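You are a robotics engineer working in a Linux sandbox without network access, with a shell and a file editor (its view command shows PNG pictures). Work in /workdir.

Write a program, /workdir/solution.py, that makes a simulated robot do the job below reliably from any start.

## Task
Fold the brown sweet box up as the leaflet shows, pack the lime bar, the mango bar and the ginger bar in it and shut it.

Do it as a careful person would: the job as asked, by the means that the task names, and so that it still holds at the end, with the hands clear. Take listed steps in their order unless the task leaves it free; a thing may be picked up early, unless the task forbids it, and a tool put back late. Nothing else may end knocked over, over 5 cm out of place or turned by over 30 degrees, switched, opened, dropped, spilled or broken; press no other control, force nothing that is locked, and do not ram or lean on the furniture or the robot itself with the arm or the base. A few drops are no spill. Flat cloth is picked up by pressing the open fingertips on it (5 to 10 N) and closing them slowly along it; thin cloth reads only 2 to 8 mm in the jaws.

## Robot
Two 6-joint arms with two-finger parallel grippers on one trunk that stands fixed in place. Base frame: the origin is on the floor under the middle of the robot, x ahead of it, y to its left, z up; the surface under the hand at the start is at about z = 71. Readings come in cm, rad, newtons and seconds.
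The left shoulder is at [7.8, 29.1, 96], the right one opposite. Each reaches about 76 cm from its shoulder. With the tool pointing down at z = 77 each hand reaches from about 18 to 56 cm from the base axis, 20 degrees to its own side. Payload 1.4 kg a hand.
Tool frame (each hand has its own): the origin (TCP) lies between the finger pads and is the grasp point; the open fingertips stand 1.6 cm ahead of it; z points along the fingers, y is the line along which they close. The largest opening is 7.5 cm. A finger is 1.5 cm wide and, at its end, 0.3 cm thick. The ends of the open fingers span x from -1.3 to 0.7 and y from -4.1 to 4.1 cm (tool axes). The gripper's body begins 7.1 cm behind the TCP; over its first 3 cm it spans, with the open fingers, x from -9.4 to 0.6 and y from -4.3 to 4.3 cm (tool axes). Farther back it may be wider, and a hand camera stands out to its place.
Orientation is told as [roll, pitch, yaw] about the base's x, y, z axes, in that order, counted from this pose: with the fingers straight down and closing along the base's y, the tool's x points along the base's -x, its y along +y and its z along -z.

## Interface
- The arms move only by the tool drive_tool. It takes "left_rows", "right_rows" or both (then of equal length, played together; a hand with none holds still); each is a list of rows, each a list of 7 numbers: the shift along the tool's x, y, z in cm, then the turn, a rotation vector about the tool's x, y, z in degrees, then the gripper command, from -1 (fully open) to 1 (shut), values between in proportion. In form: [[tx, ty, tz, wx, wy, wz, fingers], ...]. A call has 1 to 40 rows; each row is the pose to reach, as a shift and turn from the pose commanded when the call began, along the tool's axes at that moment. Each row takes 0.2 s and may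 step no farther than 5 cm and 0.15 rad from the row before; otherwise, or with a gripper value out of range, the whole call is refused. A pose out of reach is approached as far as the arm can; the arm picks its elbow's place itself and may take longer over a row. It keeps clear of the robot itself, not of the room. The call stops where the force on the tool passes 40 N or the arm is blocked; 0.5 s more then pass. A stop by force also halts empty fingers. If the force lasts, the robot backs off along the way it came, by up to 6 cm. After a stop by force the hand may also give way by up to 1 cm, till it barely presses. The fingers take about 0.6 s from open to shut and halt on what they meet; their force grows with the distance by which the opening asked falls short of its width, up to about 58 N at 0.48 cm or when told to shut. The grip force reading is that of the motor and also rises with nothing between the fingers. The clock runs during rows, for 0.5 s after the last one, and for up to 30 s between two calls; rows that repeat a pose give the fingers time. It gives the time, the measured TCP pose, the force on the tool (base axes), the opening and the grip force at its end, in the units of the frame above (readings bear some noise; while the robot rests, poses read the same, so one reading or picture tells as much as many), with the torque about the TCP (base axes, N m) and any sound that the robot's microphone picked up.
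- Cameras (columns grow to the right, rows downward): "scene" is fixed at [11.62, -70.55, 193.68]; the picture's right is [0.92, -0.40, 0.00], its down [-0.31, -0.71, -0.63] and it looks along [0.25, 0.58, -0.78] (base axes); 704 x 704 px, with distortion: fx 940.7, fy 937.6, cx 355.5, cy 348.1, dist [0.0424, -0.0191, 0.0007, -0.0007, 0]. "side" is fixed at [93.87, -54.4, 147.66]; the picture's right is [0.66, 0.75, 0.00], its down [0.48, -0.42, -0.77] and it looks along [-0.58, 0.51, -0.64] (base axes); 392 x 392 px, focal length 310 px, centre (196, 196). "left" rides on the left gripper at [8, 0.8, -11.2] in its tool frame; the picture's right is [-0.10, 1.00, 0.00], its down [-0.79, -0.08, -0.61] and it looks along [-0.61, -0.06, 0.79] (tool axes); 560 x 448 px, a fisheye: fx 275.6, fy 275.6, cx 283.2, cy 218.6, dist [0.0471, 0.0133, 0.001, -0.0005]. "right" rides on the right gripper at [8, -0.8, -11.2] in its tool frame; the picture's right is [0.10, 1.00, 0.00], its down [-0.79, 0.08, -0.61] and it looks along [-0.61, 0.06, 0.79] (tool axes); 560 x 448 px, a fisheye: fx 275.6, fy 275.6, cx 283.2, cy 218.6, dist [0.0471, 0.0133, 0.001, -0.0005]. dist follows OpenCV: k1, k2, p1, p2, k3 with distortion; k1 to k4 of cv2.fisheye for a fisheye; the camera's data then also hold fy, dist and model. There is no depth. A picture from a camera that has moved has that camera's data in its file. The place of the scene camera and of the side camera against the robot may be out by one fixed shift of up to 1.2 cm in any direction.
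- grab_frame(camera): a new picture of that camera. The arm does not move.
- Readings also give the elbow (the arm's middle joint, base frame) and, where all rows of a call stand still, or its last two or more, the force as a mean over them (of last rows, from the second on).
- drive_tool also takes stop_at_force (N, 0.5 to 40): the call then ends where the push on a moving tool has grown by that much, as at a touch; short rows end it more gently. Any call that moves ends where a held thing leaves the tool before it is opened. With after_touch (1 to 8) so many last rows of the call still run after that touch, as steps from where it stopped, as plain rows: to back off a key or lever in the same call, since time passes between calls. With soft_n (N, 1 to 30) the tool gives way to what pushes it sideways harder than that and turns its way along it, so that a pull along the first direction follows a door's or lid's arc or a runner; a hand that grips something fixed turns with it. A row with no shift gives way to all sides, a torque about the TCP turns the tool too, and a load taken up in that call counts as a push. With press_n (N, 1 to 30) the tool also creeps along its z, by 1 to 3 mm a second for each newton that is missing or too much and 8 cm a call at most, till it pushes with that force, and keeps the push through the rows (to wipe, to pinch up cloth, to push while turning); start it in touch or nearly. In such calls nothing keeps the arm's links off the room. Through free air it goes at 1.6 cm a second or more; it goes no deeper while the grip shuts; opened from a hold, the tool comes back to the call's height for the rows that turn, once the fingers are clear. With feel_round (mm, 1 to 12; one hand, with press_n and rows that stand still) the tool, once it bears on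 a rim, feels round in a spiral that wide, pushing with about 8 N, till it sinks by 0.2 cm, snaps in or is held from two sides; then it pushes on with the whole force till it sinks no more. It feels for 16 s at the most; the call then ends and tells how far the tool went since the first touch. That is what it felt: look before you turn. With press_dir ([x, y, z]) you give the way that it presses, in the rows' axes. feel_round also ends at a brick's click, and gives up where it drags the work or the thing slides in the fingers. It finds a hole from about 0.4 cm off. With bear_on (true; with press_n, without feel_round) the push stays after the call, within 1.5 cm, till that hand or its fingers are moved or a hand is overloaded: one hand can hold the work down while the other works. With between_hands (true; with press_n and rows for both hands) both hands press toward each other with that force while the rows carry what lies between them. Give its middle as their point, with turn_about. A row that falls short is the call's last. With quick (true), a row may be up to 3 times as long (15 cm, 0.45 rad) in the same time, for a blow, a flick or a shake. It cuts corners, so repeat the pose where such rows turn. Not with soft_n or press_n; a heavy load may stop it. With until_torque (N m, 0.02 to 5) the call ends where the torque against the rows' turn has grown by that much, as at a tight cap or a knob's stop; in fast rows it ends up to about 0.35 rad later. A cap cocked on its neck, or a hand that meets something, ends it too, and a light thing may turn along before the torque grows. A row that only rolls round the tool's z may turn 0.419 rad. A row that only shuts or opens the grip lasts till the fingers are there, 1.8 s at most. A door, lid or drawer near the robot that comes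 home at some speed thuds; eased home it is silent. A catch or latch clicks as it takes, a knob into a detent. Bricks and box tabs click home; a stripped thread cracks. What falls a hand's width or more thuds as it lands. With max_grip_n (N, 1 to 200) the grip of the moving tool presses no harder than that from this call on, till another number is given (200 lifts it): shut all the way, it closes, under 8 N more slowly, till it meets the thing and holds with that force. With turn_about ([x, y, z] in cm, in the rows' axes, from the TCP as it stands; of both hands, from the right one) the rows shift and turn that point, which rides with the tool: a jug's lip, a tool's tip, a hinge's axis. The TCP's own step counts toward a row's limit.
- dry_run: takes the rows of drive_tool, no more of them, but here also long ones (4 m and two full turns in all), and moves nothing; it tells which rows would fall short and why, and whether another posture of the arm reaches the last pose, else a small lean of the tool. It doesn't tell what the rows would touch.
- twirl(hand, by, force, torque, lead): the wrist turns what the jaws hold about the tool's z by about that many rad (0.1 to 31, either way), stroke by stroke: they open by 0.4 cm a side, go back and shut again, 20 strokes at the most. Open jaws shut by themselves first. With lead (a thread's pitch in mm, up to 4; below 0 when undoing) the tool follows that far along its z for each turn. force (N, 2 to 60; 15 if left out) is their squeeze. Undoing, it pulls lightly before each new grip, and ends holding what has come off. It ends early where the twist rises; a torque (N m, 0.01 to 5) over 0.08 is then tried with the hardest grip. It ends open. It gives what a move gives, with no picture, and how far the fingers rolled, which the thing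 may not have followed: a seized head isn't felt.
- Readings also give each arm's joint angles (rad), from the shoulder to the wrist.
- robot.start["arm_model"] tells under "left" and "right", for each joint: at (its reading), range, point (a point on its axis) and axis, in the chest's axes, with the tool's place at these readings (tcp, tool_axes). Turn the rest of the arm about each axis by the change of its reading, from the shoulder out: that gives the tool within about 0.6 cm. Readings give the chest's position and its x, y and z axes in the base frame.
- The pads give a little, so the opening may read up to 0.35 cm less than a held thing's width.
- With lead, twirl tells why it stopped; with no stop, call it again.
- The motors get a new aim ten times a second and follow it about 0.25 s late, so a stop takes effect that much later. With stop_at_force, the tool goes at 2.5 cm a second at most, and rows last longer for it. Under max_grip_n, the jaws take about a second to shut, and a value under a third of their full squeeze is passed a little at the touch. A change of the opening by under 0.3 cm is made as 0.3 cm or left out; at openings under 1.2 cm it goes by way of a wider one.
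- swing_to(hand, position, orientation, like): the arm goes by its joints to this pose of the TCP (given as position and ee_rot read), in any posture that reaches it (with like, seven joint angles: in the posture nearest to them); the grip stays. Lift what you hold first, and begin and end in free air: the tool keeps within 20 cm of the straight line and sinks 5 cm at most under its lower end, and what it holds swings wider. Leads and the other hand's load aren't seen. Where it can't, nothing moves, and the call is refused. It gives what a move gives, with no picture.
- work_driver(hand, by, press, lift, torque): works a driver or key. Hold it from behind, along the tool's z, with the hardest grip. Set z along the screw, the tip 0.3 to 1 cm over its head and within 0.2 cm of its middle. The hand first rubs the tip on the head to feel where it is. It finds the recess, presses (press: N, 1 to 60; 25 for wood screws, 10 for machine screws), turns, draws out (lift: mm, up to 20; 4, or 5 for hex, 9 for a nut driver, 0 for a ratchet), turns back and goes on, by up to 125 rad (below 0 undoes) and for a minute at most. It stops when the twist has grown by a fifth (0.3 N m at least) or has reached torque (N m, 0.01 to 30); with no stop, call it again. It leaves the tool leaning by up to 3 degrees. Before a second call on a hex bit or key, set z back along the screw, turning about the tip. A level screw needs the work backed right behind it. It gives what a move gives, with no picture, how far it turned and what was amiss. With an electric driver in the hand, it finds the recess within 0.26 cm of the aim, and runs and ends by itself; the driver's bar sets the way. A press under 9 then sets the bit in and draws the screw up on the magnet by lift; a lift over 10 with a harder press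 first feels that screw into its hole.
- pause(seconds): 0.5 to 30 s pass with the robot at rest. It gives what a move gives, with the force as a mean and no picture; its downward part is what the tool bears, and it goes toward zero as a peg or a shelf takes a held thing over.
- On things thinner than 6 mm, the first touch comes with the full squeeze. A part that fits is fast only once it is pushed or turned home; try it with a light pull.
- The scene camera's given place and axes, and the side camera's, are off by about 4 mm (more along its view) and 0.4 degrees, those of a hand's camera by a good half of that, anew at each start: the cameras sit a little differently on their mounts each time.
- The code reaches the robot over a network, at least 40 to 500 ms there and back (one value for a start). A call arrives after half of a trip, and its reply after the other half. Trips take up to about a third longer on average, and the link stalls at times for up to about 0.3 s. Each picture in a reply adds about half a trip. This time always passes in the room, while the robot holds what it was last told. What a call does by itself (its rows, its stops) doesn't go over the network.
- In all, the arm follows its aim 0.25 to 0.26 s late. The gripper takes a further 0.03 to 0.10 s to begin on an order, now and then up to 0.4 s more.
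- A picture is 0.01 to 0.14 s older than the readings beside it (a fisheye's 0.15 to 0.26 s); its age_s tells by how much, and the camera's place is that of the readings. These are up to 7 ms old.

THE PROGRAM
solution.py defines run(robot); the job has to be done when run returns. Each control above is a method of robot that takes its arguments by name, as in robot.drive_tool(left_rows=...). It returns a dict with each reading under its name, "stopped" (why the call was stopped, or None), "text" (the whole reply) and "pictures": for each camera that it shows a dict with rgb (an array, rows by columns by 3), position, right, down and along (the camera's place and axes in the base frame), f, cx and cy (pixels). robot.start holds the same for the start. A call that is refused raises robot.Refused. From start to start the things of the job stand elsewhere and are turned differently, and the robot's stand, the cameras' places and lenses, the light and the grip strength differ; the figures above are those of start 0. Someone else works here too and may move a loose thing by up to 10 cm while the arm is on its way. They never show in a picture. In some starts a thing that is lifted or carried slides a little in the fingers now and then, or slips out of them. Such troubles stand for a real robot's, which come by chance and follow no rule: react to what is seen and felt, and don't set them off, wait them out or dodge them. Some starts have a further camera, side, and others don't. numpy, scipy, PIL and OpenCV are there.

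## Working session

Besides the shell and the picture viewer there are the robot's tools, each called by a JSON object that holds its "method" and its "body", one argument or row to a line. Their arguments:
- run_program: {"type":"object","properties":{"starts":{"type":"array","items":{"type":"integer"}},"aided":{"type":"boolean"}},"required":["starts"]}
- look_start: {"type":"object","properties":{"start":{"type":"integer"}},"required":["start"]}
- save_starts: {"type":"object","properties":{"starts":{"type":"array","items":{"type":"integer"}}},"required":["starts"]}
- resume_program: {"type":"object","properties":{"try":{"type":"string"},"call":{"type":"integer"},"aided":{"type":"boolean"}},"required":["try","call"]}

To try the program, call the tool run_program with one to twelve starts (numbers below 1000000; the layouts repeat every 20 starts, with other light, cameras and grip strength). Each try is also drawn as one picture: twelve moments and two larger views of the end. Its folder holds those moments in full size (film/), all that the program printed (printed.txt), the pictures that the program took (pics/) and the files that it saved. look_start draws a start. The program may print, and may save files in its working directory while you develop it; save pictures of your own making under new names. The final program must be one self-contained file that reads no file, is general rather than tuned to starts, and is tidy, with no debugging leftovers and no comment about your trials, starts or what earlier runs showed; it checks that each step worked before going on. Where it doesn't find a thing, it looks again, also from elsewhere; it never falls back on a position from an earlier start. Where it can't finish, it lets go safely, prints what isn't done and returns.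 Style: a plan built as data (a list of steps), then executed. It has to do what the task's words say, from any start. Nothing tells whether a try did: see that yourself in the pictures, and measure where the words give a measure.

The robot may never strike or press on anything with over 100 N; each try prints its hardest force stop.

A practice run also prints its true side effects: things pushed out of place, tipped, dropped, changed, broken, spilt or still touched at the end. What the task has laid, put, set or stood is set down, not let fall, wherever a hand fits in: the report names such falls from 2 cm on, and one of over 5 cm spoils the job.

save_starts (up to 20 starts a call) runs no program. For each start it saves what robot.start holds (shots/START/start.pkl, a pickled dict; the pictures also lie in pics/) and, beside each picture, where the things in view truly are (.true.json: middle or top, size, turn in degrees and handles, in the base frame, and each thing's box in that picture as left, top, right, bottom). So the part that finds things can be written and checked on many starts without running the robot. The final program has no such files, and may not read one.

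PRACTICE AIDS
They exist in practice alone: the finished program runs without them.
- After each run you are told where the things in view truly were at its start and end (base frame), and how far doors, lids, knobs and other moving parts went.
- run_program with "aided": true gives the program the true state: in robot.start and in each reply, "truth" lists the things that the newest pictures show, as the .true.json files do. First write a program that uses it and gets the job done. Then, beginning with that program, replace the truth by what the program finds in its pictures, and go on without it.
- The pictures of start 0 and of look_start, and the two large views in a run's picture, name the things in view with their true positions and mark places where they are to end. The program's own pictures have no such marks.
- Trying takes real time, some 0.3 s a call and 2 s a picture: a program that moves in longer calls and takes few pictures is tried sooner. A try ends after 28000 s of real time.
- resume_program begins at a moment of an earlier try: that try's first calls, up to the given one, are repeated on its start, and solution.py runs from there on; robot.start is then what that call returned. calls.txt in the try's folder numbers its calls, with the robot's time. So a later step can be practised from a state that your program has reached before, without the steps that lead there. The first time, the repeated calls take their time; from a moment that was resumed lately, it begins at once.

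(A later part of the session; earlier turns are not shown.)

```bash
cd /workdir && cat src/l_front.py
```

```text
# ---------------------------------------------------------------- the front wall

LATCHED = {'front wall': 89.5, 'wall top': 78, 'inner wall': 101, 'left side': 88.7, 'right side': 88.7,
           'left front ear': 89.6, 'right front ear': 89.6}
SPRUNG = {'front wall': 53, 'wall top': 28, 'inner wall': 78, 'left side': 85, 'right side': 85}
# The left hand's push on the ridge, and the opening and the hardest grip of the right jaws, one after the other.
RIDGE_WORK = [(10, 0, 6), (18, 0, 6), (25, 0, 6), (25, 0, 30), (25, 0, 6), (25, 1.5, 6), (25, 2.2, 6), (28, 2.2, 6),
              (25, 1.7, 30), (25, 0, 30), (25, 0, 6), (28, 0, 6), (28, 1.2, 6)]


def brace(rig, hand, push):
    """Lets the hand that holds the box down lean against a push along the box's y."""
    way = rig.holds[hand]
    rig.move(hand, [way.moved(force=way.force - push * rig.world.axes[:, 1])], speed=1.0)


def facing(world, flip, y, z, tilt, gap=0.0, push=0.0, press=0.0, x=0.0):
    """Fingers that lean toward the lid, the nearer one with its tip at (x, y, z) of the box."""
    closing = world.axes @ (0, cos(tilt), sin(tilt))
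    R = frame(world.axes @ (0, sin(tilt), -cos(tilt)), flip * closing)
    return Way(world.at(x, y, z) + gap / 2 * closing, R, gap, world.axes @ (0, push, -press))


def swinging(world, flip, tilt, middle, angle, radius, inward=0.0, onward=0.0):
    """Shut fingers at an angle round a crease of the front, pushing toward it and round it."""
    return facing(world, flip, middle[0] - radius * cos(angle), middle[1] + radius * sin(angle), tilt, 0,
                  inward * cos(angle) + onward * sin(angle), inward * sin(angle) - onward * cos(angle))


def plan_front(rig, strokes, what, tilts=(45, 40, 35)):
    options = [([way for ways in strokes(flip, tilt) for way in ways][::2], -0.004 * abs(tilt - tilts[0]), strokes(flip, tilt))
               for flip in (1, -1) for tilt in tilts]
    return rig.choose('right', options, what)


def push_inner_wall(rig, down, push, back, rest):
    brace(rig, 'left', 2)
    rig.move('right', down, speed=1.5, max_grip_n=10)
    rig.guide('right', push, 4, speed=0.7)
    where(rig, 'right'); peek(rig, 'right')  # DEV
    rig.wait(4)
    rig.move('right', back, speed=1.2)
    rig.world.stir(0.5)
    rig.world.expect('front wall', rig.world.angle('front wall'), 2)
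    rig.world.expect('inner wall', rest, 12)


def raise_inner_wall(rig):
    """Lets the edge of the inner wall ride up the face of the shut fingers, which keeps the front wall down."""
    world = rig.world

    def strokes(flip, tilt):
        def ramp(angle, push=0.0):
            lean = np.interp(angle, (45, 100), (tilt, 0))
            y = -13 - 4.8 * cos(angle) + (4.8 * sin(angle) - 1.1) * sin(lean - 13) / cos(lean - 13)
            return facing(world, flip, y, 1.1, lean, push=push)

        start = world.angle('inner wall')
        down = [facing(world, flip, -18.7, z, tilt) for z in (8, 1.1)]
        push = [ramp(angle, 2) for angle in (36, 48, 60, 74, 88, 100) if angle > start]
        return down, push, [ramp(angle) for angle in (85, 65, 40)] + down[::-1]

    ways = rig.approach('right', lambda: plan_front(rig, strokes, 'the inner wall', (30, 25)), lambda: world.beyond('inner wall', 60))
    if ways:
        push_inner_wall(rig, *ways, 50)
        rig.look('right')


def crease_inner_wall(rig):
    """Pushes the inner wall up and right over, while the front wall, not yet creased, stays down."""
    world = rig.world

    def strokes(flip, tilt):
        def round_crease(*step):
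            return swinging(world, flip, tilt, (-12.55, 0.4), *step)

        start = world.angle('inner wall')
        arc = [(45, 3.6, 0, 1), (62, 3.5, 0, 1.5), (82, 3.3, 0, 2), (105, 3.1, 0.3, 2), (130, 3, 0.3, 2), (150, 3, 0.3, 2)]
        _, y, _ = world.local(world.spot('inner wall', 5.0)[0])
        down = [facing(world, flip, min(y, -13) - 1.5, z, tilt) for z in (8, np.interp(start, (40, 60), (2, 2.8)))]
        back = [round_crease(angle, 3) for angle in (125, 95, 65)] + [facing(world, flip, -17, 9, tilt)]
        return down, [round_crease(*step) for step in arc if step[0] > start - 8], back

    raise_inner_wall(rig)
    rig.achieve('right', lambda: plan_front(rig, strokes, 'the inner wall'), lambda *ways: push_inner_wall(rig, *ways, 85),
                lambda: world.beyond('inner wall', 72), 'the inner wall does not stay folded', 2)


def crease_front_wall(rig):
    """Takes the upright inner wall by its faces and lifts it till the front wall's crease gives."""
    world = rig.world

    def strokes(flip, tilt):
        def holding(angle, gap, up=0.0):
            lean = tilt - 0.15 * angle
            y, z = -7.15 - 5.4 * cos(angle) - 2.2 * sin(lean), 5.4 * sin(angle) + 2.2 * cos(lean)
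            return facing(world, flip, y - gap / 2 * cos(lean), z - gap / 2 * sin(lean), lean, gap, up * sin(angle), -up * cos(angle), -2.5)

        start = world.angle('front wall')
        around = holding(start, 4.0)
        over = around.moved(-6 * around.R[:, 2])
        return [over, around], [holding(angle, 0, np.interp(angle, (start, 20), (0, 3))) for angle in np.linspace(start, 36, 6)]

    def act(down, lift):
        brace(rig, 'left', 0)
        rig.move('right', down, speed=1.5, max_grip_n=20)
        rig.move('right', lift[:1], rest=6)
        rig.move('right', lift, speed=0.5, rest=3)
        rig.insist('right', lift[-1], unit(lift[-1].force), 8)
        where(rig, 'right'); peek(rig, 'right')  # DEV
        rig.wait(4)
        rig.move('right', lift[3:4], speed=0.8)
        rig.move('right', [Way(*rig.arms['right'].pose(), 4.5)], rest=3)
        rig.lift_off('right', 6.5)
        world.stir(0.5)
        world.expect('front wall', 18, 10)
        world.expect('inner wall', 65, 12)

    rig.achieve('right', lambda: plan_front(rig, strokes, 'the inner wall', (0, 5, 10)), act, lambda: world.beyond('front wall', 11),
                'the front wall does not come up')


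def raise_front(rig):
    """Pushes the shut fingers under the corner of the creased front wall and swings it upright."""
    world = rig.world

    def strokes(flip, tilt):
        start = world.angle('front wall')
        arc = [(8, 5.6, 0.5, 0), (15, 5.0, 1.5, 1), (30, 4.8, 1.5, 2), (50, 4.4, 0.5, 2.5), (70, 4.0, 0, 2.5), (86, 3.8, 0, 2.5)]
        push = [swinging(world, flip, tilt, (-7.45, 0), *step) for step in arc if step[0] > start - 22]
        low = world.local(push[0].tip)[2]
        outer = min(world.local(world.spot('inner wall', out)[0])[1] for out in (0, 5))
        down = [facing(world, flip, outer - 1.5, z, tilt) for z in (8, low)]
        return down, push, [facing(world, flip, y, z, tilt) for y, z in ((-9.5, 3), (-13, 3), (-15, 10))]

    def act(down, push, back):
        brace(rig, 'left', 2.5)
        rig.move('right', down, speed=1.5, max_grip_n=10)
        rig.move('right', push, speed=0.7, rest=3)
        where(rig, 'right'); peek(rig, 'right')  # DEV
        rig.wait(4)
        rig.move('right', back, speed=1.2)
        world.stir(0.5)
        world.expect('front wall', 46, 12)
        world.expect('inner wall', world.angle('inner wall'), 8)

    rig.achieve('right', lambda: plan_front(rig, strokes, 'the front wall'), act, lambda: world.beyond('front wall', 35),
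                'the front wall does not stay up')


def roll_front(rig):
    """One finger stands the front wall up while the other rolls the inner wall over the ears; then they pinch them."""
    world = rig.world

    def strokes(flip, tilt):
        def behind(angle, radius, lean, gap, push, press):
            y, z = -7.15 - radius * cos(angle) - 0.15 * sin(angle), radius * sin(angle) - 0.15 * cos(angle)
            return facing(world, flip, y, z, lean, gap, push, press)

        start, outer = world.angle('front wall'), world.local(world.spot('wall top', 0.7)[0])[1]
        low = min(3.2, 4.7 * sin(start) - 0.5)
        first = facing(world, flip, outer - 1.2 - 4.4 * cos(tilt), low, tilt, 4.4)
        up = [facing(world, flip, outer + 0.3, low, tilt, 4.4, 1), behind(70, 3.45, tilt, 4.4, 1.5, 0), behind(83, 3.5, tilt, 4.3, 1.8, 0)]
        roll = [(83, 3.3, tilt, 4.0, 1.5, 2.5), (82, 2.7, tilt, 4.0, 1, 5), (82, 2.0, 38, 3.9, 0.5, 7), (85, 1.9, 28, 3.2, 0.5, 7),
                (88, 1.8, 17, 2.3, 1, 6), (90, 1.7, 8, 1.6, 1, 4), (90, 1.6, 0, 1.1, 1, 2)]
        return [first.moved(5.5 * EZ), first], up, [behind(*step) for step in roll]

    down, up, roll = rig.approach('right', lambda: plan_front(rig, strokes, 'the inner wall'))
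    rig.move('right', down, speed=1.5, max_grip_n=30)
    more = rig.guide('right', up, 4, speed=0.8)
    rig.guide('right', roll, 10, more, speed=0.8, spin=0.06)
    where(rig, 'right', 'rolled'); peek(rig, 'right')  # DEV
    return np.sign(roll[-1].R[:, 1] @ world.axes[:, 1])


def pinch_aside(rig, flip):
    """Slides the pinching fingers along the rolled wall, out of the left hand's way. Tells whether they still hold it."""
    world, arm = rig.world, rig.arms['right']

    def pinching(x, lean):
        way = facing(world, flip, -7.2, 1.8, 0, 1.1, x=x)
        return Way(way.tip, turn(world.axes[:, 1], -lean) @ way.R, 1.8)

    rig.move('right', [pinching(0, 0)], rest=3, max_grip_n=6)
    rig.guide('right', [pinching(-2, 20), pinching(-3.5, 40)], 4, speed=0.8, spin=0.06)
    rig.move('right', [Way(*arm.pose(), 0)], rest=7)
    where(rig, 'right', 'pinch'); peek(rig, 'right')  # DEV
    return 0.7 < arm.opening < 1.7


def press_ridge(rig, y):
    """Presses the rolled wall's ridge down, while the right jaws slide the tabs over their slots and ease off."""
    world, right, clicks = rig.world, rig.arms['right'], rig.clicks

    def ridge(y, z):
        options = [Way(world.at(5.5, y, z), leaning(world.yaw - 90, tilt, -45), 0) for tilt in (25, 30, 35)]
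        return rig.choose('left', [([way], -0.2 * k, way) for k, way in enumerate(options)], 'the top of the front wall')

    rig.travel('left', ridge(-4.5, 8.2))
    rig.look('left')
    rig.guide('left', [ridge(y, 6.7)], 2, speed=0.8)
    rig.look('left')
    way, pinch = ridge(y, 5.0), Way(*right.pose(), 0)
    aside = rig.guide('left', [way.moved(0.7 * EZ)], 2, speed=0.8) * (1, 1, 0)
    rig.move('left', [way.moved(force=aside - 3 * EZ)], speed=0.8, rest=3)
    for force, gap, grip in RIDGE_WORK:
        rig.holds['left'] = way.moved(force=aside - force * (EZ + 0.06 * world.axes[:, 1]))
        rig.move('right', [pinch.moved(max(0, gap - 0.9) / 2 * world.axes[:, 1], gap)], rest=4, max_grip_n=grip)
        rig.move('left', [rig.holds['left']], speed=0.5, rest=2)
        where(rig, 'left', (force, gap, grip, right.opening, right.grip)); peek(rig, 'left', 'front wall', 'wall top', 'inner wall')  # DEV
        if rig.clicks > clicks:
            break
    rig.lift_off('left', 6)
    rig.move('right', [pinch], rest=3, max_grip_n=6)
    where(rig, 'right', 'latched'); peek(rig, 'right')  # DEV


def latch_front(rig):
    """Rolls the front wall over the ears till its tabs click home."""
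    world, clicks = rig.world, rig.clicks
    if not world.beyond('front wall', 30):
        raise_front(rig)
    if pinch_aside(rig, roll_front(rig)):
        rig.lift_off('left', 6)
        for panel, angle in {**LATCHED, 'wall top': 56, 'inner wall': 121}.items():
            world.expect(panel, angle, 1.5)
        for y in (-6.7, -6.55, -6.85):
            if rig.clicks == clicks:
                world.stir(0.6, 2, 0.5)
                press_ridge(rig, y)
    if 'left' in rig.holds:
        rig.lift_off('left', 6)
    rig.park('left')
    here = Way(*rig.arms['right'].pose(), 4 if rig.clicks > clicks else OPEN)
    rig.move('right', [here], rest=4)
    rig.move('right', [rig.arms['right'].within_reach(here.moved(7 * EZ))], speed=1.5)
    rig.park('right')
    world.stir(0.6, 2)
    if rig.clicks > clicks:
        for panel, angle in LATCHED.items():
            world.lock(panel, angle)
    else:
        for panel, angle in SPRUNG.items():
            world.expect(panel, angle, 6)
    rig.survey('left')
    if rig.clicks == clicks:
        rig.suppose('left', [{'front wall': wall, 'wall top': top, 'inner wall': inner}
                             for wall in (15, 35, 52) for top, inner in ((0, 65), (0, 85), (28, 78), (45, 68))], 6)
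    if not world.beyond('front wall', 84):
        raise Failed('the tabs of the front wall do not click home')
```

```bash
cd /workdir && cat src/a_geo.py src/b_arm.py src/c_box.py
```

```text
"""Folds a mailer box from its flat blank, packs three bars and shuts it.

Lengths are in cm, forces in N, and angles in degrees unless they are joint angles.
"""
import re
from collections import namedtuple
from contextlib import suppress

import cv2
import numpy as np
from scipy.optimize import least_squares
from scipy.spatial.transform import Rotation

HANDS = ('left', 'right')
OTHER = {'left': 'right', 'right': 'left'}
EX, EY, EZ = np.eye(3)
DOWN = np.diag([-1.0, 1.0, -1.0])


class Failed(Exception):
    """A step cannot be finished."""


# ---------------------------------------------------------------- geometry

def unit(v):
    v = np.asarray(v, float)
    return v / (np.linalg.norm(v, axis=-1, keepdims=True) + 1e-12)


def cross(a, b):
    a, b = np.asarray(a, float), np.asarray(b, float)
    return a[..., [1, 2, 0]] * b[..., [2, 0, 1]] - a[..., [2, 0, 1]] * b[..., [1, 2, 0]]


def exp_rot(v):
    angle = np.sqrt(v[0] ** 2 + v[1] ** 2 + v[2] ** 2) + 1e-12
    x, y, z = v[0] / angle, v[1] / angle, v[2] / angle
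    k = np.array([[0, -z, y], [z, 0, -x], [-y, x, 0]])
    return np.eye(3) + np.sin(angle) * k + (1 - np.cos(angle)) * k @ k


def log_rot(R):
    return Rotation.from_matrix(R).as_rotvec()


def turn(axis, degrees):
    return exp_rot(np.asarray(axis, float) * np.radians(degrees))


def sin(degrees):
    return np.sin(np.radians(degrees))


def cos(degrees):
    return np.cos(np.radians(degrees))


def heading(v):
    return np.degrees(np.arctan2(v[1], v[0]))


def wrap(degrees):
    return (degrees + 180) % 360 - 180


def frame(z, y):
    """Tool axes with the fingers along z, closing along y."""
    z = unit(z)
    y = unit(np.asarray(y, float) - z * (np.asarray(y, float) @ z))
    return np.column_stack([cross(y, z), y, z])


def leaning(azimuth, tilt, roll):
    """Tool axes with the fingers tilted from straight down toward an azimuth, then rolled."""
    return turn(EZ, azimuth) @ turn(EY, -tilt) @ DOWN @ turn(EZ, roll)


# ---------------------------------------------------------------- the arms

TIP = 1.6
OPEN = 7.5
JOINTS = [0, 1, 3, 4, 5, 6]
WRIST_STOP = 1.44
MOST_BEND = 9.8, 0.31
STIFFNESS = np.array([80, 80, 80, 10, 10, 10.0])
FRICTION = np.radians([0.08, 0.42, 0.3, 0.2, 0.11, 0.11])
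SAG = np.radians([0, 0, 0.2, -0.05, 0, 0])
HAND_POINTS = np.array([(x, y, z) for x, z in ((0, 0), (-9.4, -8.7), (1, -8.7)) for y in (-4.3, 4.3)] + [(9.5, 0, -12.5)])
HAND_BALLS = np.array([(-0.5, 0, -1.5, 1.5), (-2.5, 0, -5.5, 3.2), (-1.5, 0, -10.5, 4.5), (-7, 0, -10.5, 4.5),
                       (4, 0, -12.5, 2), (8, 0, -12.7, 2.2), (-4.45, 0, -14.5, 3.8), (-4.45, 0, -18.2, 3.8)])
LINK_MASSES = np.array([1.47, 0.98, 0.47, 0.4, 0.7])


def off_body(balls):
    """How far the balls of a hand and its wrist stay ahead of the robot's own beam."""
    return (balls[:10, 0] - balls[:10, 3]).min() - 14


class Way:
    """A pose of the fingertips, with the opening and the force that they shall exert at a point."""

    def __init__(self, tip, R, gap, force=(0, 0, 0), at=None, straight=True):
        self.tip, self.R, self.gap = np.asarray(tip, float), R, gap
        self.force, self.straight = np.asarray(force, float), straight
        self.at = self.tip if at is None else np.asarray(at, float)

    def moved(self, shift=(0, 0, 0), gap=None, force=None):
        return Way(self.tip + shift, self.R, self.gap if gap is None else gap,
                   self.force if force is None else force, self.at + shift)

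    def clearance(self, points):
        """How far points stay from the fingers and the gripper's body."""
        x, y, z = ((points - self.tip) @ self.R).T
        finger = np.max([z, x - 0.6, 0.7 * (z - x - 0.8), np.abs(y) - self.gap / 2 - 0.3 + 0.23 * z,
                         self.gap / 2 - np.abs(y)], 0)
        body = np.max([z + 8.7, x - 1, -x - 9.4, np.abs(y) - 5], 0)
        return np.minimum(finger, body).min(initial=10)

    def wrench(self):
        return np.r_[self.force, cross(self.at - self.tip, self.force)]


class Arm:
    """Kinematics of one arm. Its errors: 6 joint offsets, 6 of the camera's mount, 4 joints' flex, 3 of its foot."""

    SPREAD = np.r_[0.015, 0.02, 0.02, 0.04, 0.04, 0.04, [0.2] * 3, [0.003] * 3, 0.0007, 0.0007, 0.003, 0.003, 1, 1, 0.5]

    def __init__(self, start, name):
        model, chest = start['arm_model'][name], np.array(start['chest axes']).T
        self.name = name
        self.zero, self.range = np.array(model['at'])[JOINTS], np.array(model['range'])[JOINTS]
        self.points = np.array(model['point'])[JOINTS] @ chest.T + start['chest position']
        self.axes = unit(np.array(model['axis'])[JOINTS] @ chest.T)
        tcp, self.R0 = self.pose_in(start)
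        self.tip0 = tcp + TIP * self.R0[:, 2]
        camera = start['pictures'][name]
        u, _, v = np.linalg.svd(np.column_stack([camera['right'], camera['down'], camera['along']]))
        self.mount = self.R0.T @ u @ v, self.R0.T @ (camera['position'] - self.tip0)
        self.errors = np.r_[np.zeros(12), 0.001, 0.001, 0.008, 0.008, np.zeros(3)]
        self.load = np.zeros(6)
        self.read(start)
        self.command, self.aim, self.gap = self.q.copy(), self.q.copy(), OPEN
        self.drag, self.adrift, self.carried = np.zeros(6), False, None

    def pose_in(self, reply):
        R = Rotation.from_euler('xyz', reply[self.name + '_ee_rot']).as_matrix() @ DOWN
        return np.array(reply[self.name + '_position'], float), R

    def read(self, reply):
        if self.name + '_position' in reply:
            tcp, R = self.pose_in(reply)
            self.q = self.solve(tcp + TIP * R[:, 2], R, np.array(reply[self.name + '_joint angles'])[JOINTS], 1)[0]
            self.opening, self.grip = reply[self.name + '_finger_gap'], reply[self.name + '_gripper_force']

    def anchor(self):
        """After a stop the robot takes the measured pose for its command."""
        self.command, self.aim, self.load, self.adrift = self.q.copy(), self.q.copy(), np.zeros(6), True

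    def chain(self, q):
        """The fingertips' place, the tool's axes, and a point and the axis of each joint."""
        R, t, points, axes = np.eye(3), np.zeros(3), [], []
        for point, axis, angle in zip(self.points, self.axes, q - self.zero):
            points.append(R @ point + t)
            axes.append(R @ axis)
            Q = exp_rot(axis * angle)
            R, t = R @ Q, t + R @ (point - Q @ point)
        return R @ self.tip0 + t, R @ self.R0, np.array(points), np.array(axes)

    def jacobian(self, q):
        tip, _, points, axes = self.chain(q)
        return np.vstack([cross(axes, tip - points).T, axes.T])

    def solve(self, tip, R, q, slack=0.0):
        """Joint angles for a pose, near the given ones, and by how much they miss it."""
        for _ in range(40):
            here, axes_here, points, axes = self.chain(q)
            miss = np.r_[tip - here, 20 * log_rot(R @ axes_here.T)]
            if np.abs(miss).max() < 0.003:
                break
            J = np.vstack([cross(axes, here - points).T, 20 * axes.T])
            step = np.linalg.solve(J.T @ J + 0.3 * np.eye(6), J.T @ miss)
            step *= min(1, 0.4 / (np.abs(step).max() + 1e-9))
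            q = np.clip(q + step, self.range[:, 0] - slack, self.range[:, 1] + slack)
        return q, np.linalg.norm(miss)

    def weight(self, q):
        """The torques of the links' weight."""
        tip, R, points, axes = self.chain(q)
        middles = np.vstack([(points[1:5] + points[2:]) / 2, points[5] + 0.27 * (tip - points[5]) - 1.5 * R[:, 0]])
        moments = cross(middles[None] - points[:, None], -0.0981 * EZ) * LINK_MASSES[:, None]
        carried = np.arange(1, 6)[None] >= np.arange(6)[:, None]
        return ((moments * carried[..., None]).sum(1) * axes).sum(1)

    def offset(self, q, load, errors=None):
        """What the joints truly stand beyond their readings."""
        errors = self.errors if errors is None else errors
        return errors[:6] + np.r_[0, errors[12:16], 0] * (self.weight(q) - load)

    def pose(self, errors=None):
        """Where the fingertips truly are, and the tool's true axes."""
        errors = self.errors if errors is None else errors
        tip, R = self.chain(self.q + self.offset(self.q, self.load, errors))[:2]
        return tip + errors[16:], R

    def aimed(self):
        """The true joint angles that the arm was last sent to, and their pose."""
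        true = self.aim + self.offset(self.aim, self.load)
        tip, R = self.chain(true)[:2]
        return true, tip + self.errors[16:], R

    def camera(self, errors):
        tip, R = self.pose(errors)
        return R @ exp_rot(errors[9:12]) @ self.mount[0], tip + R @ (self.mount[1] + errors[6:9])

    def parts(self):
        """Points round each finger, the gripper's body, its load, the wrist and the forearm, as they truly stand."""
        tip, R = self.pose()
        half = self.opening / 2
        parts = [[(x, sign * y, -h) for h in np.linspace(0, 8.7, 4) for x in (0.6, -0.8 - h) for y in (half, half + 0.3 + 0.23 * h)]
                 for sign in (-1, 1)]
        parts.append([(x, y, z) for x in (-9.4, -4, 0.8) for y in np.linspace(-5, 5, 5) for z in (-8.7, -12, -15, -19)])
        parts += [self.carried] if self.carried is not None else []
        corners = unit([(x, y, z) for x in (-1, 0, 1) for y in (-1, 0, 1) for z in (-1, 0, 1)])
        wrist = [ball[:3] + ball[3] * corners for ball in self.balls(self.q + self.offset(self.q, self.load))[7:]]
        return [np.array(part) @ R.T + tip for part in parts] + wrist

    def plan(self, way, seed):
        """For a way: the true joint angles, the readings to expect, the torques to exert, and the miss."""
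        true, miss = self.solve(way.tip - self.errors[16:], way.R, seed, 0.15)
        J = self.jacobian(true)
        load = 0.01 * J.T @ way.wrench()
        bent = J @ (load / STIFFNESS)
        load /= max(1, np.linalg.norm(bent[:3]) / MOST_BEND[0], np.linalg.norm(bent[3:]) / MOST_BEND[1])
        return true, true - self.offset(true, load), load, miss

    def within_reach(self, way):
        """A way, shifted or made more upright as far as the joints and the robot's body need it."""
        for _ in range(12):
            true, aim, _, miss = self.plan(way, self.seed(way.tip))
            if true[2] < 0.45:
                way = way.moved(1.5 * unit((self.points[0] - way.tip) * (1, 1, 0)))
            elif miss > 0.1 or true[3] > WRIST_STOP or np.minimum(aim - self.range[:, 0], self.range[:, 1] - aim)[:5].min() < 0.02:
                way = Way(way.tip, exp_rot(0.12 * cross(way.R[:, 2], -EZ)) @ way.R, way.gap)
            elif off_body(self.balls(true)) < 1:
                way = way.moved(EX)
            else:
                break
        return way

    def balls(self, *postures):
        """The middles and radii of balls that fill the hand, the wrist and the forearm."""
        rows = []
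        for q in postures:
            tip, R, points, _ = self.chain(q)
            hand = HAND_BALLS[:, :3] @ R.T + tip
            forearm = points[3] + np.linspace(0, 1, 6)[:, None] * (points[2] - points[3])
            middles = np.vstack([hand, points[4] + 0.5 * (points[4] - hand[-1]), forearm])
            rows.append(np.column_stack([middles + self.errors[16:], np.r_[HAND_BALLS[:, 3], [4] * 7]]))
        return np.vstack(rows)

    def room(self, ways=None):
        """The balls that the arm and its command take up, now or along some ways."""
        if ways is None:
            return self.balls(self.aimed()[0], self.command)
        plans = [self.plan(way, self.seed(way.tip)) for way in ways]
        return self.balls(*(q for true, aim, load, _ in plans for q in (true, aim + load / STIFFNESS)))

    def margin(self, ways, other):
        """How far the joints stay from their stops, and the arm from the other's balls; below 0 where they do not."""
        least = np.inf
        q = self.seed(ways[0].tip)
        for way in ways:
            q, aim, load, miss = self.plan(way, q)
            command = aim + load / STIFFNESS
            room = np.minimum(np.minimum(aim, command) - self.range[:, 0], self.range[:, 1] - np.maximum(aim, command))
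            balls = self.balls(q, command)
            apart = np.linalg.norm(balls[:, None, :3] - other[:, :3], axis=2) - balls[:, None, 3] - other[:, 3]
            least = min(least, room.min() - miss, WRIST_STOP - q[3], (min(aim[2], command[2]) - 0.35) / 2,
                        off_body(balls) / 40, (apart.min() - 1.0) / 25)
            if least < -0.1:
                break
        return least

    def seed(self, tip):
        """Joint angles with the tool straight down and the arm heading for a point."""
        swing = np.radians(heading(tip - self.points[0])) * self.axes[0, 2]
        return np.array([swing, 0.5, 1.45, 1.2, np.pi / 2, 0])


# ---------------------------------------------------------------- the blank
# Box frame: the origin is the middle of the base, in the middle of the card; y runs toward the lid.

HALF_CARD = 0.15


def mirrored(points):
    return [(-x, y) for x, y in points[::-1]]


def symmetric(half):
    return half + mirrored(half)


def make_panels():
    """Name: (parent, point on the crease, way out from the crease, outline), all as they lie flat."""
    panels = {'base': (None, (0, 0), (1, 0), symmetric([(8.15, -7.15), (8.15, 7.15)]))}
    for side, sign in (('left', -1), ('right', 1)):
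        def outline(points):
            return points if sign > 0 else mirrored(points)
        panels[side + ' side'] = ('base', (sign * 8.15, 0), (sign, 0),
                                  outline([(8.15, -6.85), (12.88, -6.85), (12.88, 6.85), (8.15, 6.85)]))
        panels[side + ' front ear'] = (side + ' side', (sign * 10.55, -6.85), (0, -1), outline(
            [(8.42, -6.85), (8.42, -13.0), (11.8, -13.0), (12.7, -11.0), (12.7, -6.85)]))
        panels[side + ' back ear'] = (side + ' side', (sign * 10.55, 6.85), (0, 1), outline(
            [(12.7, 6.85), (12.7, 10.3), (11.8, 12.2), (8.42, 12.2), (8.42, 6.85)]))
    panels['front wall'] = ('base', (0, -7.15), (0, -1), symmetric([(8.25, -11.85), (8.25, -7.15)]))
    panels['wall top'] = ('front wall', (0, -11.85), (0, -1), symmetric([(7.9, -12.55), (7.9, -11.85)]))
    panels['inner wall'] = ('wall top', (0, -12.55), (0, -1), symmetric(
        [(2.7, -17.2), (2.9, -17.55), (6.0, -17.55), (6.2, -17.2), (7.6, -17.2), (7.87, -12.55)]))
    panels['back wall'] = ('base', (0, 7.15), (0, 1), symmetric([(8.15, 7.15), (8.15, 11.85)]))
    panels['lid'] = ('back wall', (0, 11.85), (0, 1), symmetric([(7.72, 11.85), (7.72, 25.17)]))
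    panels['lid flap'] = ('lid', (0, 25.17), (0, 1), symmetric([(7.2, 25.17), (6.1, 29.1)]))
    wing = [(7.7, 12.5), (8.7, 12.75), (9.7, 13.6), (10.7, 14.9), (11.65, 16.7), (11.65, 23.0), (7.7, 24.5)]
    panels['left lid wing'] = ('lid', (-7.7, 18.55), (-1, 0), mirrored(wing))
    panels['right lid wing'] = ('lid', (7.7, 18.55), (1, 0), wing)
    return panels


class Blank:
    """The panels of the box, their creases and points along their edges."""

    GRID = 0.05
    SLOTS = [[(2.55, -6.85), (2.55, -6.4), (6.3, -6.4), (6.3, -6.85)]]

    def __init__(self):
        panels = make_panels()
        self.names = list(panels)
        self.index = {name: i for i, name in enumerate(self.names)}
        self.parent = np.array([self.index.get(p[0], -1) for p in panels.values()])
        self.pivot = np.array([(*p[1], 0) for p in panels.values()], float)
        self.out = np.array([(*p[2], 0) for p in panels.values()], float)
        self.axis = cross(self.out, EZ)
        self.outline = [np.array([(*v, 0) for v in p[3]], float) for p in panels.values()]
        self.below = np.eye(len(panels), dtype=bool)
        for i in range(1, len(panels)):
            self.below[:, i] |= self.below[:, self.parent[i]]
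        self.map = np.full((1000, 600), -1, np.int8)
        for i, outline in enumerate(self.outline):
            mask = np.zeros(self.map.shape, np.uint8)
            cv2.fillPoly(mask, [np.round(self.cell(outline)).astype(np.int32)], 1)
            self.map[mask > 0] = i
        self.sample_edges()

    def borne_by(self, panel):
        return [name for name, parent in zip(self.names, self.parent) if parent == self.index[panel]]

    def cell(self, flat):
        return (flat[..., :2] + (15, 19)) / self.GRID

    def panel_at(self, flat):
        c = np.clip(np.round(self.cell(flat)), 0, (599, 999)).astype(int)
        return self.map[c[..., 1], c[..., 0]]

    def sample_edges(self):
        rows = []
        loops = list(enumerate(self.outline))
        loops += [(0, np.array([(*v, 0) for v in s])) for s in self.SLOTS + [mirrored(s) for s in self.SLOTS]]
        edge = 0
        for i, loop in loops:
            for a, b in zip(loop, np.roll(loop, -1, 0)):
                length = np.linalg.norm(b - a)
                edge += 1
                if length < 0.9:
                    continue
                count = max(1, int((length - 0.4) / 0.5))
                normal = cross(unit(b - a), EZ)
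                for s in 0.2 + (np.arange(count) + 0.5) / count * (length - 0.4):
                    p = a + s * (b - a) / length
                    beyond = self.panel_at(p + 0.12 * normal)
                    crease = i > 0 and beyond == self.parent[i]
                    if crease or beyond in (-1, i) or self.parent[beyond] != i:
                        rows.append((*p, *normal, i, edge, crease))
        rows = np.array(rows, float)
        self.points, self.normals = rows[:, :3], rows[:, 3:6]
        self.owner, self.edge, self.crease = rows[:, 6].astype(int), rows[:, 7].astype(int), rows[:, 8] > 0

    def fold(self, R0, t0, angles):
        """Rotation and shift of each panel, from where it lies in the flat blank."""
        R, t = [R0], [t0]
        for i in range(1, len(self.names)):
            Q, j = turn(self.axis[i], angles[i]), self.parent[i]
            R.append(R[j] @ Q)
            t.append(t[j] + R[j] @ (self.pivot[i] - Q @ self.pivot[i]))
        return np.array(R), np.array(t)

    def depth(self, R, t, points, skip):
        """How far ahead of each point the ray from the origin to it first meets a panel, and which."""
        eyes = -np.einsum('kji,kj->ki', R, t)[:, None]
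        local = (points[None] - t[:, None]) @ R
        across = eyes[..., 2] - local[..., 2]
        s = (eyes[..., 2] / np.where(np.abs(across) < 1e-6, 1e-6, across)).clip(-1, 9)
        number = np.arange(len(R))[:, None]
        hit = (self.panel_at(eyes + s[..., None] * (local - eyes)) == number) & (s > 0) & (number != skip)
        ahead = np.where(hit, (1 - s) * np.linalg.norm(points, axis=1), -np.inf)
        return ahead.max(0), ahead.argmax(0)


BLANK = Blank()

# The flaps that are raised from the table: length, length of the crease, and half span and middle of the edge's grip.
FLAPS = {
    'left side': (4.73, 13.7, 2.5, 0),
    'right side': (4.73, 13.7, 2.5, 0),
    'inner wall': (4.65, 15.7, 1.2, 0),
    'left lid wing': (3.95, 12, 1.6, 0.8),
    'right lid wing': (3.95, 12, 1.6, -0.8),
    'lid flap': (3.93, 14.4, 2.5, 0),
}
```

```bash
cd /workdir && cat src/e_world.py src/f_rig.py
```

```text
# ---------------------------------------------------------------- what is known of the box and the arms

class World:
    """A Kalman filter over the box's place (x, y, z, yaw), its creases and the errors of both arms."""

    CREASES = slice(4, 18)
    ERRORS = {'left': slice(18, 37), 'right': slice(37, 56)}

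    def __init__(self, arms):
        self.arms = arms
        self.x = np.r_[46, 14, 72.5, 0, np.zeros(14), arms['left'].errors, arms['right'].errors]
        self.P = np.diag(np.r_[10, 10, 1, 0.5, [0.004] * 14, Arm.SPREAD, Arm.SPREAD] ** 2)
        self.placed, self.locked = False, np.zeros(14, bool)

    @property
    def origin(self):
        return self.x[:3]

    @property
    def yaw(self):
        return np.degrees(self.x[3])

    @property
    def axes(self):
        return turn(EZ, self.yaw)

    def at(self, x, y, z):
        return self.origin + self.axes @ (x, y, z)

    def local(self, point):
        return (point - self.origin) @ self.axes

    def angle(self, panel):
        return np.degrees(self.x[3 + BLANK.index[panel]])

    def doubt(self, panel):
        k = 3 + BLANK.index[panel]
        return np.degrees(np.sqrt(self.P[k, k]))

    def beyond(self, panel, angle):
        """Whether a crease is known to stand at an angle at least."""
        return self.angle(panel) >= angle and self.doubt(panel) < 6

    def panels(self, changed=()):
        angles = np.r_[0, np.degrees(self.x[self.CREASES])]
        for panel, angle in dict(changed).items():
            angles[BLANK.index[panel]] = angle
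        return BLANK.fold(self.axes, self.origin, angles)

    def spot(self, panel, out, along=0.0, changed=()):
        """A point in a panel, counted from the middle of its crease, with the way out there and the inner normal."""
        i = BLANK.index[panel]
        R, t = (part[i] for part in self.panels(changed))
        return R @ (BLANK.pivot[i] + out * BLANK.out[i] + along * BLANK.axis[i]) + t, R @ BLANK.out[i], R[:, 2]

    def rims(self, without=()):
        """Points on the edges of the panels that stand up from the table."""
        R, t = self.panels()
        points = np.einsum('nij,nj->ni', R[BLANK.owner], BLANK.points) + t[BLANK.owner]
        return points[(points[:, 2] > self.origin[2] + 1) & ~np.isin(BLANK.owner, [BLANK.index[name] for name in without])]

    def top(self):
        """The height of the box's highest corner."""
        return max((outline @ R.T + t)[:, 2].max() for outline, R, t in zip(BLANK.outline, *self.panels()))

    def reset(self, k, value, spread):
        self.x[k] = value
        self.P[k, :] = self.P[:, k] = 0
        self.P[k, k] = spread ** 2

    def expect(self, panel, angle, spread):
        self.reset(3 + BLANK.index[panel], np.radians(angle), np.radians(spread))

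    def lock(self, panel, angle):
        self.expect(panel, angle, 0.7)
        self.locked[BLANK.index[panel] - 1] = True

    def stir(self, shift=0.3, yaw=1.5, creases=1.0):
        """Allows for what a touch may have done to the box."""
        folded = (np.abs(self.x[self.CREASES]) > 0.1) & ~self.locked
        spread = np.r_[shift, shift, 0.01, np.radians(yaw), np.radians(np.where(folded, creases, 0.1))]
        self.P[:18, :18] += np.diag(spread ** 2)

    def seen_from(self, hand, x):
        """The box's axes, origin and creases in the axes of a hand's camera."""
        R, t = self.arms[hand].camera(x[self.ERRORS[hand]])
        return R.T @ exp_rot(EZ * x[3]), R.T @ (x[:3] - t), np.r_[0, np.degrees(x[self.CREASES])]

    @staticmethod
    def between(a, b):
        return np.r_[(b[1] - a[1]) @ a[0], log_rot(a[0].T @ b[0]), np.radians(b[2] - a[2])[1:]]

    def linear(self, hand, x):
        """What a camera should see, how that depends on the state, and what no state explains."""
        seen, H = self.seen_from(hand, x), np.zeros((20, len(x)))
        H[6:, self.CREASES] = np.eye(14)
        for k in np.r_[0:4, self.ERRORS[hand]]:
            H[:, k] = self.between(seen, self.seen_from(hand, x + 1e-5 * (np.arange(len(x)) == k))) / 1e-5
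        tips = (np.array([0, 0, 14.0]) - seen[1]) @ seen[0]
        lever = np.eye(20)
        lever[:3, 3:6] = cross(tips, np.eye(3)).T
        noise = lever @ np.diag(np.r_[[0.06] * 3, [0.003] * 3, [0.008] * 14] ** 2) @ lever.T
        return seen, H, noise

    def fit(self, hand, view):
        """Finds the box in a view, near where it should be or else far round there."""
        seen, H, noise = self.linear(hand, self.x)
        best = Fit(view, *seen, H @ self.P @ H.T + 4 * noise).solve() if self.placed else None
        if best is not None and best.share > 0.72:
            return best, False
        P = self.P.copy()
        P[:4, :] = P[:, :4] = 0
        P[:4, :4] = np.diag(np.array([0.8, 0.8, 1.0 if not self.placed else 0.15, 0.05]) ** 2)
        spread = H @ P @ H.T + 9 * noise
        guess = Fit(view, *seen, spread)
        fits = [Fit(view, *guess.state(np.r_[x, np.zeros(14)]), spread).solve() for x in guess.places()]
        found = max(fits, key=lambda fit: fit.merit)
        if best is None:
            return found, True
        apart = np.linalg.norm(self.between(best.state(), found.state())[:6] * (1, 1, 1, 10, 10, 10))
        return (found, True) if found.merit > best.merit + (4 if apart > 1 else 12) else (best, False)

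    def view(self, hand, picture):
        R, t = self.arms[hand].camera(self.x[self.ERRORS[hand]])
        return View(picture, [(part - t) @ R for arm in self.arms.values() for part in arm.parts()])

    def update(self, hand, view):
        """Learns from a view. Tells whether the box was seen in it."""
        fit, moved = self.fit(hand, view)
        if fit.share < (0.62 if moved else 0.5) or fit.seen < 25 or moved and fit.merit < 30:
            return False
        if moved:
            for k, spread in ((0, 10), (1, 10), (3, 0.5)):
                self.reset(k, self.x[k], spread)
        x, prior = self.x.copy(), np.linalg.inv(self.P)
        for _ in range(4 if moved else 2):
            seen, H, noise = self.linear(hand, x)
            information = np.linalg.solve(np.eye(20) + fit.information @ noise, fit.information)
            P = np.linalg.inv(prior + H.T @ information @ H)
            x = x + P @ (H.T @ information @ self.between(seen, fit.state()) + prior @ (self.x - x))
        self.x, self.P, self.placed = x, (P + P.T) / 2, True
        for name, arm in self.arms.items():
            arm.errors = x[self.ERRORS[name]].copy()
        return True


# ---------------------------------------------------------------- moving and looking

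class Rig:
    """Moves the hands in true coordinates and keeps the filter up to date."""

    def __init__(self, robot):
        self.robot = robot
        self.arms = {hand: Arm(robot.start, hand) for hand in HANDS}
        self.world = World(self.arms)
        self.clicks, self.holds, self.view, self.place, self.packed = 0, {}, None, None, []

    def take(self, reply):
        for arm in self.arms.values():
            arm.read(reply)
        self.clicks += str(reply.get('heard', '')).count('click')
        return reply

    def wait(self, seconds):
        self.take(self.robot.pause(seconds=seconds))

    def picture(self, hand):
        return self.take(self.robot.grab_frame(camera=hand))['pictures'][hand]

    def here(self, hand):
        arm = self.arms[hand]
        return Way(*arm.aimed()[1:], arm.gap)

    def track(self, arm, ways, speed, spin):
        """The joint commands, openings, expected readings and loads, row by row."""
        true, tip, R = arm.aimed()
        last, rows = (arm.aim + arm.load / STIFFNESS, arm.gap, arm.aim, arm.load), []
        for way in ways:
            count = int(np.linalg.norm(way.tip - tip) / 3) + 1 if way.straight else 1
            spun, gap, load = log_rot(way.R @ R.T), last[1], last[3]
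            for s in np.arange(1, count + 1) / count:
                part = Way(tip + s * (way.tip - tip), exp_rot(s * spun) @ R, 0, way.force)
                part.at = part.tip + way.at - way.tip
                true, aim, wanted, miss = arm.plan(part, true if way.straight else arm.seed(way.tip))
                if miss > 0.5:
                    raise Failed(f'the {arm.name} hand cannot reach {np.round(part.tip)}')
                wanted = load + s * (wanted - load)
                goal = (aim + wanted / STIFFNESS, gap + s * (way.gap - gap), aim, wanted)
                rows += self.between(arm, last, goal, speed, spin)
                last = goal
            tip, R = way.tip, way.R
        aim = arm.aim
        for k, row in enumerate(rows):
            arm.drag, aim = np.clip(arm.drag + (row[2] - aim) / np.radians(0.3), -1, 1), row[2]
            rows[k] = (row[0] + arm.drag * FRICTION - SAG, *row[1:])
        return rows

    @staticmethod
    def between(arm, a, b, speed, spin):
        poses = [arm.chain(a[0] + s * (b[0] - a[0]))[:2] for s in np.linspace(0, 1, 7)]
        steps = [max(np.linalg.norm(p[0] - o[0]) / speed, np.linalg.norm(log_rot(p[1] @ o[1].T)) / spin)
                 for o, p in zip(poses, poses[1:])]
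        count = int(6 * max(steps)) + 1
        return [tuple(u + (v - u) * s for u, v in zip(a, b)) for s in np.arange(1, count + 1) / count]

    def send(self, arm, rows, options):
        tip0, R0 = arm.chain(arm.command)[:2]
        sent = []
        for command, gap, _, _ in rows:
            tip, R = arm.chain(command)[:2]
            shift = (tip - TIP * R[:, 2] - tip0 + TIP * R0[:, 2]) @ R0
            grip = np.clip(1 - 2 * gap / OPEN, -1, 1)
            sent.append([float(v) for v in (*shift, *np.degrees(log_rot(R0.T @ R)), grip)])
        reply = self.take(self.robot.drive_tool(**{arm.name + '_rows': sent}, **options))
        arm.command, arm.gap, arm.aim, arm.load = rows[-1]
        return reply

    def move(self, hand, ways, speed=3.0, spin=0.11, rest=1, hitches=3, **options):
        """Takes a hand along the ways, going on after so many stops at card leaving a pad. Tells whether it got through."""
        arm = self.arms[hand]
        rows = self.track(arm, ways, speed, spin)
        rows += rows[-1:] * rest
        while rows:
            reply = self.send(arm, rows[:40], options)
            if not reply['stopped'] and not any('out of reach' in key for key in reply):
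                rows = rows[40:]
                continue
            self.recover(hand, reply)
            slip = re.search(r'row (\d+).*left the tool', reply['stopped'] or '')
            if not slip or hitches == 0:
                return False
            rows, hitches = rows[min(int(slip[1]), len(rows)) - 1:], hitches - 1
            rows[:1] = self.between(arm, (arm.command, arm.opening, arm.aim, arm.load), rows[0], 1.5, spin)
        return True

    def recover(self, hand, reply):
        """A stop takes the push off both hands. Puts it back on one that holds the box down."""
        other = OTHER[hand]
        self.arms[hand].anchor()
        hold = self.holds.pop(other, None)
        if hold is None:
            self.arms[other].adrift = True
            return
        if np.linalg.norm(reply[other + '_wrist_force']) < 0.4 * np.linalg.norm(hold.force):
            self.arms[other].anchor()
            self.move(other, [hold.moved(force=(0, 0, 0)), hold], speed=1.0)
        self.holds[other] = hold

    def travel(self, hand, way, over=None):
        """Takes a hand to a pose over the top of the box, or else over a given height above the table."""
        arm, here = self.arms[hand], self.here(hand)
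        clear = max(self.world.top(), self.world.origin[2] + 2.6) + 1.5 if over is None else self.world.origin[2] + over
        near = np.linalg.norm((way.tip - here.tip)[:2]) < 2 and np.linalg.norm(log_rot(way.R @ here.R.T)) < 0.2
        if near and not arm.adrift:
            self.move(hand, [way])
            return
        for height in clear + np.arange(0, 13, 3):
            up, above = (arm.within_reach(w.moved(EZ * max(0, height - w.tip[2]), force=(0, 0, 0))) for w in (here, way))
            a, b = arm.plan(up, arm.aimed()[0])[0], arm.plan(above, arm.seed(above.tip))[0]
            poses = [arm.chain(a + s * (b - a))[:2] for s in np.linspace(0, 1, 12)]
            if min((HAND_POINTS @ R.T + tip)[:, 2].min() for tip, R in poses) + arm.errors[18] > clear - 1.2:
                break
        above.straight = False
        self.move(hand, [up, above, way], rest=1 + 2 * arm.adrift)
        for _ in range(3):
            if not arm.adrift and np.abs(arm.q - arm.aim).max() < 0.04:
                break
            arm.command, arm.aim, arm.adrift = arm.command + arm.q - arm.aim, arm.q.copy(), False
            self.move(hand, [way])

    def park(self, hand):
        """Takes a hand out of the other's way."""
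        arm = self.arms[hand]
        azimuth = 25 * np.sign(arm.points[0, 1])
        tip = np.r_[arm.points[0, :2] + 24 * np.array([cos(azimuth), sin(azimuth)]), 96]
        if np.linalg.norm(arm.pose()[0] - tip) > 4:
            self.travel(hand, Way(tip, leaning(azimuth, 0, 0), OPEN))

    def choose(self, hand, options, what, coming=None):
        """The best of several (ways to check, bonus, result) that the arm can reach, clear of the other's ways."""
        arm, now, balls = self.arms[hand], self.here(hand).R, self.arms[OTHER[hand]].room(coming)
        best = (-np.inf, None)
        for ways, bonus, result in sorted(options, key=lambda option: -option[1]):
            bonus -= 0.02 * np.linalg.norm(log_rot(ways[0].R @ now.T))
            if 0.15 + bonus > best[0]:
                room = arm.margin(ways, balls)
                if room > 0.02 and min(room, 0.15) + bonus > best[0]:
                    best = (min(room, 0.15) + bonus, result)
        if best[1] is None:
            raise Failed(f'the {hand} hand cannot reach {what}')
        return best[1]

    def insist(self, hand, way, direction, most):
        """Pushes harder along a direction till the fingertips have got to their place. Gives the way with that push."""
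        arm = self.arms[hand]
        for _ in range(3):
            short = (way.tip - arm.pose()[0]) @ direction
            J = direction @ arm.jacobian(arm.q)[:3]
            push = np.clip(way.force @ direction + short / (0.01 * J @ (J / STIFFNESS)), 0, most)
            if short < 0.12 or push < way.force @ direction + 0.2:
                break
            way = way.moved(force=way.force + (push - way.force @ direction) * direction)
            self.move(hand, [way], speed=0.5)
        return way

    def guide(self, hand, ways, most, more=(0, 0, 0), **options):
        """Takes a hand along the ways, adding the push that keeps the fingertips on them. Gives that push."""
        arm, more = self.arms[hand], np.array(more, float)
        for way in ways:
            for _ in range(4):
                arrived = self.move(hand, [way.moved(force=way.force + more)], **options)
                miss, J = way.tip - arm.pose()[0], arm.jacobian(arm.q)[:3]
                if arrived:
                    before, more = more, more + np.linalg.solve(0.01 * J @ (J / STIFFNESS).T, miss)
                    more /= max(1, np.linalg.norm(more) / most)
                    if np.linalg.norm(miss) < 0.25 or np.linalg.norm(more - before) < 0.2:
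                        break
            print('      force', (way.force + more) @ self.world.axes, 'miss', miss @ self.world.axes, end=''); peek(self, hand)  # DEV
        return more

    def lift_off(self, hand, height=5.0):
        """Takes the push off a hand where it has got to, so that it drags nothing along, and draws it back."""
        here = Way(*self.arms[hand].pose(), self.arms[hand].gap)
        self.holds.pop(hand, None)
        self.move(hand, [here.moved(0.3 * EZ)], speed=1.5, rest=0)
        for back in (-here.R[:, 2], EZ):
            if self.move(hand, [self.arms[hand].within_reach(here.moved(0.3 * EZ + height * back))], speed=2.0):
                return

    def look(self, hand):
        for _ in range(4):
            before = self.arms[hand].q
            self.wait(0.5)
            if np.abs(self.arms[hand].q - before).max() < 0.004:
                break
        self.view = self.world.view(hand, self.picture(hand))
        return self.world.update(hand, self.view)

    def measure(self, hand, panel, angle, spread):
        """Looks for a crease's angle near what is expected, and else at any angle."""
        for allowed in (spread, 40):
            self.world.expect(panel, angle, allowed)
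            if self.look(hand) and self.world.doubt(panel) < 4:
                return
        self.world.expect(panel, angle, spread)

    def suppose(self, hand, cases, spread):
        """Takes, of several sets of the creases' angles, the one that the last view bears out best."""
        def merit(case):
            for panel, angle in case.items():
                self.world.expect(panel, angle, spread)
            return self.world.fit(hand, self.view)[0].merit

        merit(max(cases, key=merit))
        self.world.update(hand, self.view)

    def survey(self, hand):
        """Looks for the box from above, from one place after another."""
        arm = self.arms[hand]
        for x, y, height, roll in ((0, 3, 17, 0), (-4, -6, 20, 35), (-4, 10, 20, -35), (-8, 2, 24, 0)):
            middle = self.world.origin + (x, y, 0)
            azimuth = heading(middle - arm.points[0])
            reach = min(np.linalg.norm((middle - arm.points[0])[:2]) - 6, 44)
            tip = np.r_[arm.points[0, :2] + reach * np.array([cos(azimuth), sin(azimuth)]), middle[2] + height]
            tip[2] = max(tip[2], self.world.top() + 3)
            views = [Way(tip, leaning(azimuth, tilt, roll), OPEN) for tilt in (0, 10, 20, 30)]
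            self.travel(hand, self.choose(hand, [([way], -0.03 * k, way) for k, way in enumerate(views)], 'a view of the box'))
            if self.look(hand):
                return
        raise Failed('the box is not to be seen')

    def approach(self, hand, plan, done=lambda: False):
        """Goes to the first way of a plan and looks, till the plan stays the same. Gives it, or None if the job is done."""
        ways = plan()
        for _ in range(5):
            first = ways[0][0]
            self.travel(hand, first)
            if not self.look(hand):
                self.survey(hand)
                first = self.here(hand)
            if done():
                return None
            ways = plan()
            if np.linalg.norm(ways[0][0].tip - first.tip) < 2 and np.linalg.norm(log_rot(ways[0][0].R @ first.R.T)) < 0.15:
                return ways
        raise Failed('the box does not stay where it is seen')

    def achieve(self, hand, plan, act, done, what, tries=4):
        """Repeats an action, planned anew from a fresh look each time, till a look shows that it has worked."""
        for _ in range(tries):
            ways = self.approach(hand, plan, done)
            if ways is None:
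                return
            act(*ways)
            if self.look(hand) and done():
                return
        raise Failed(what)
```

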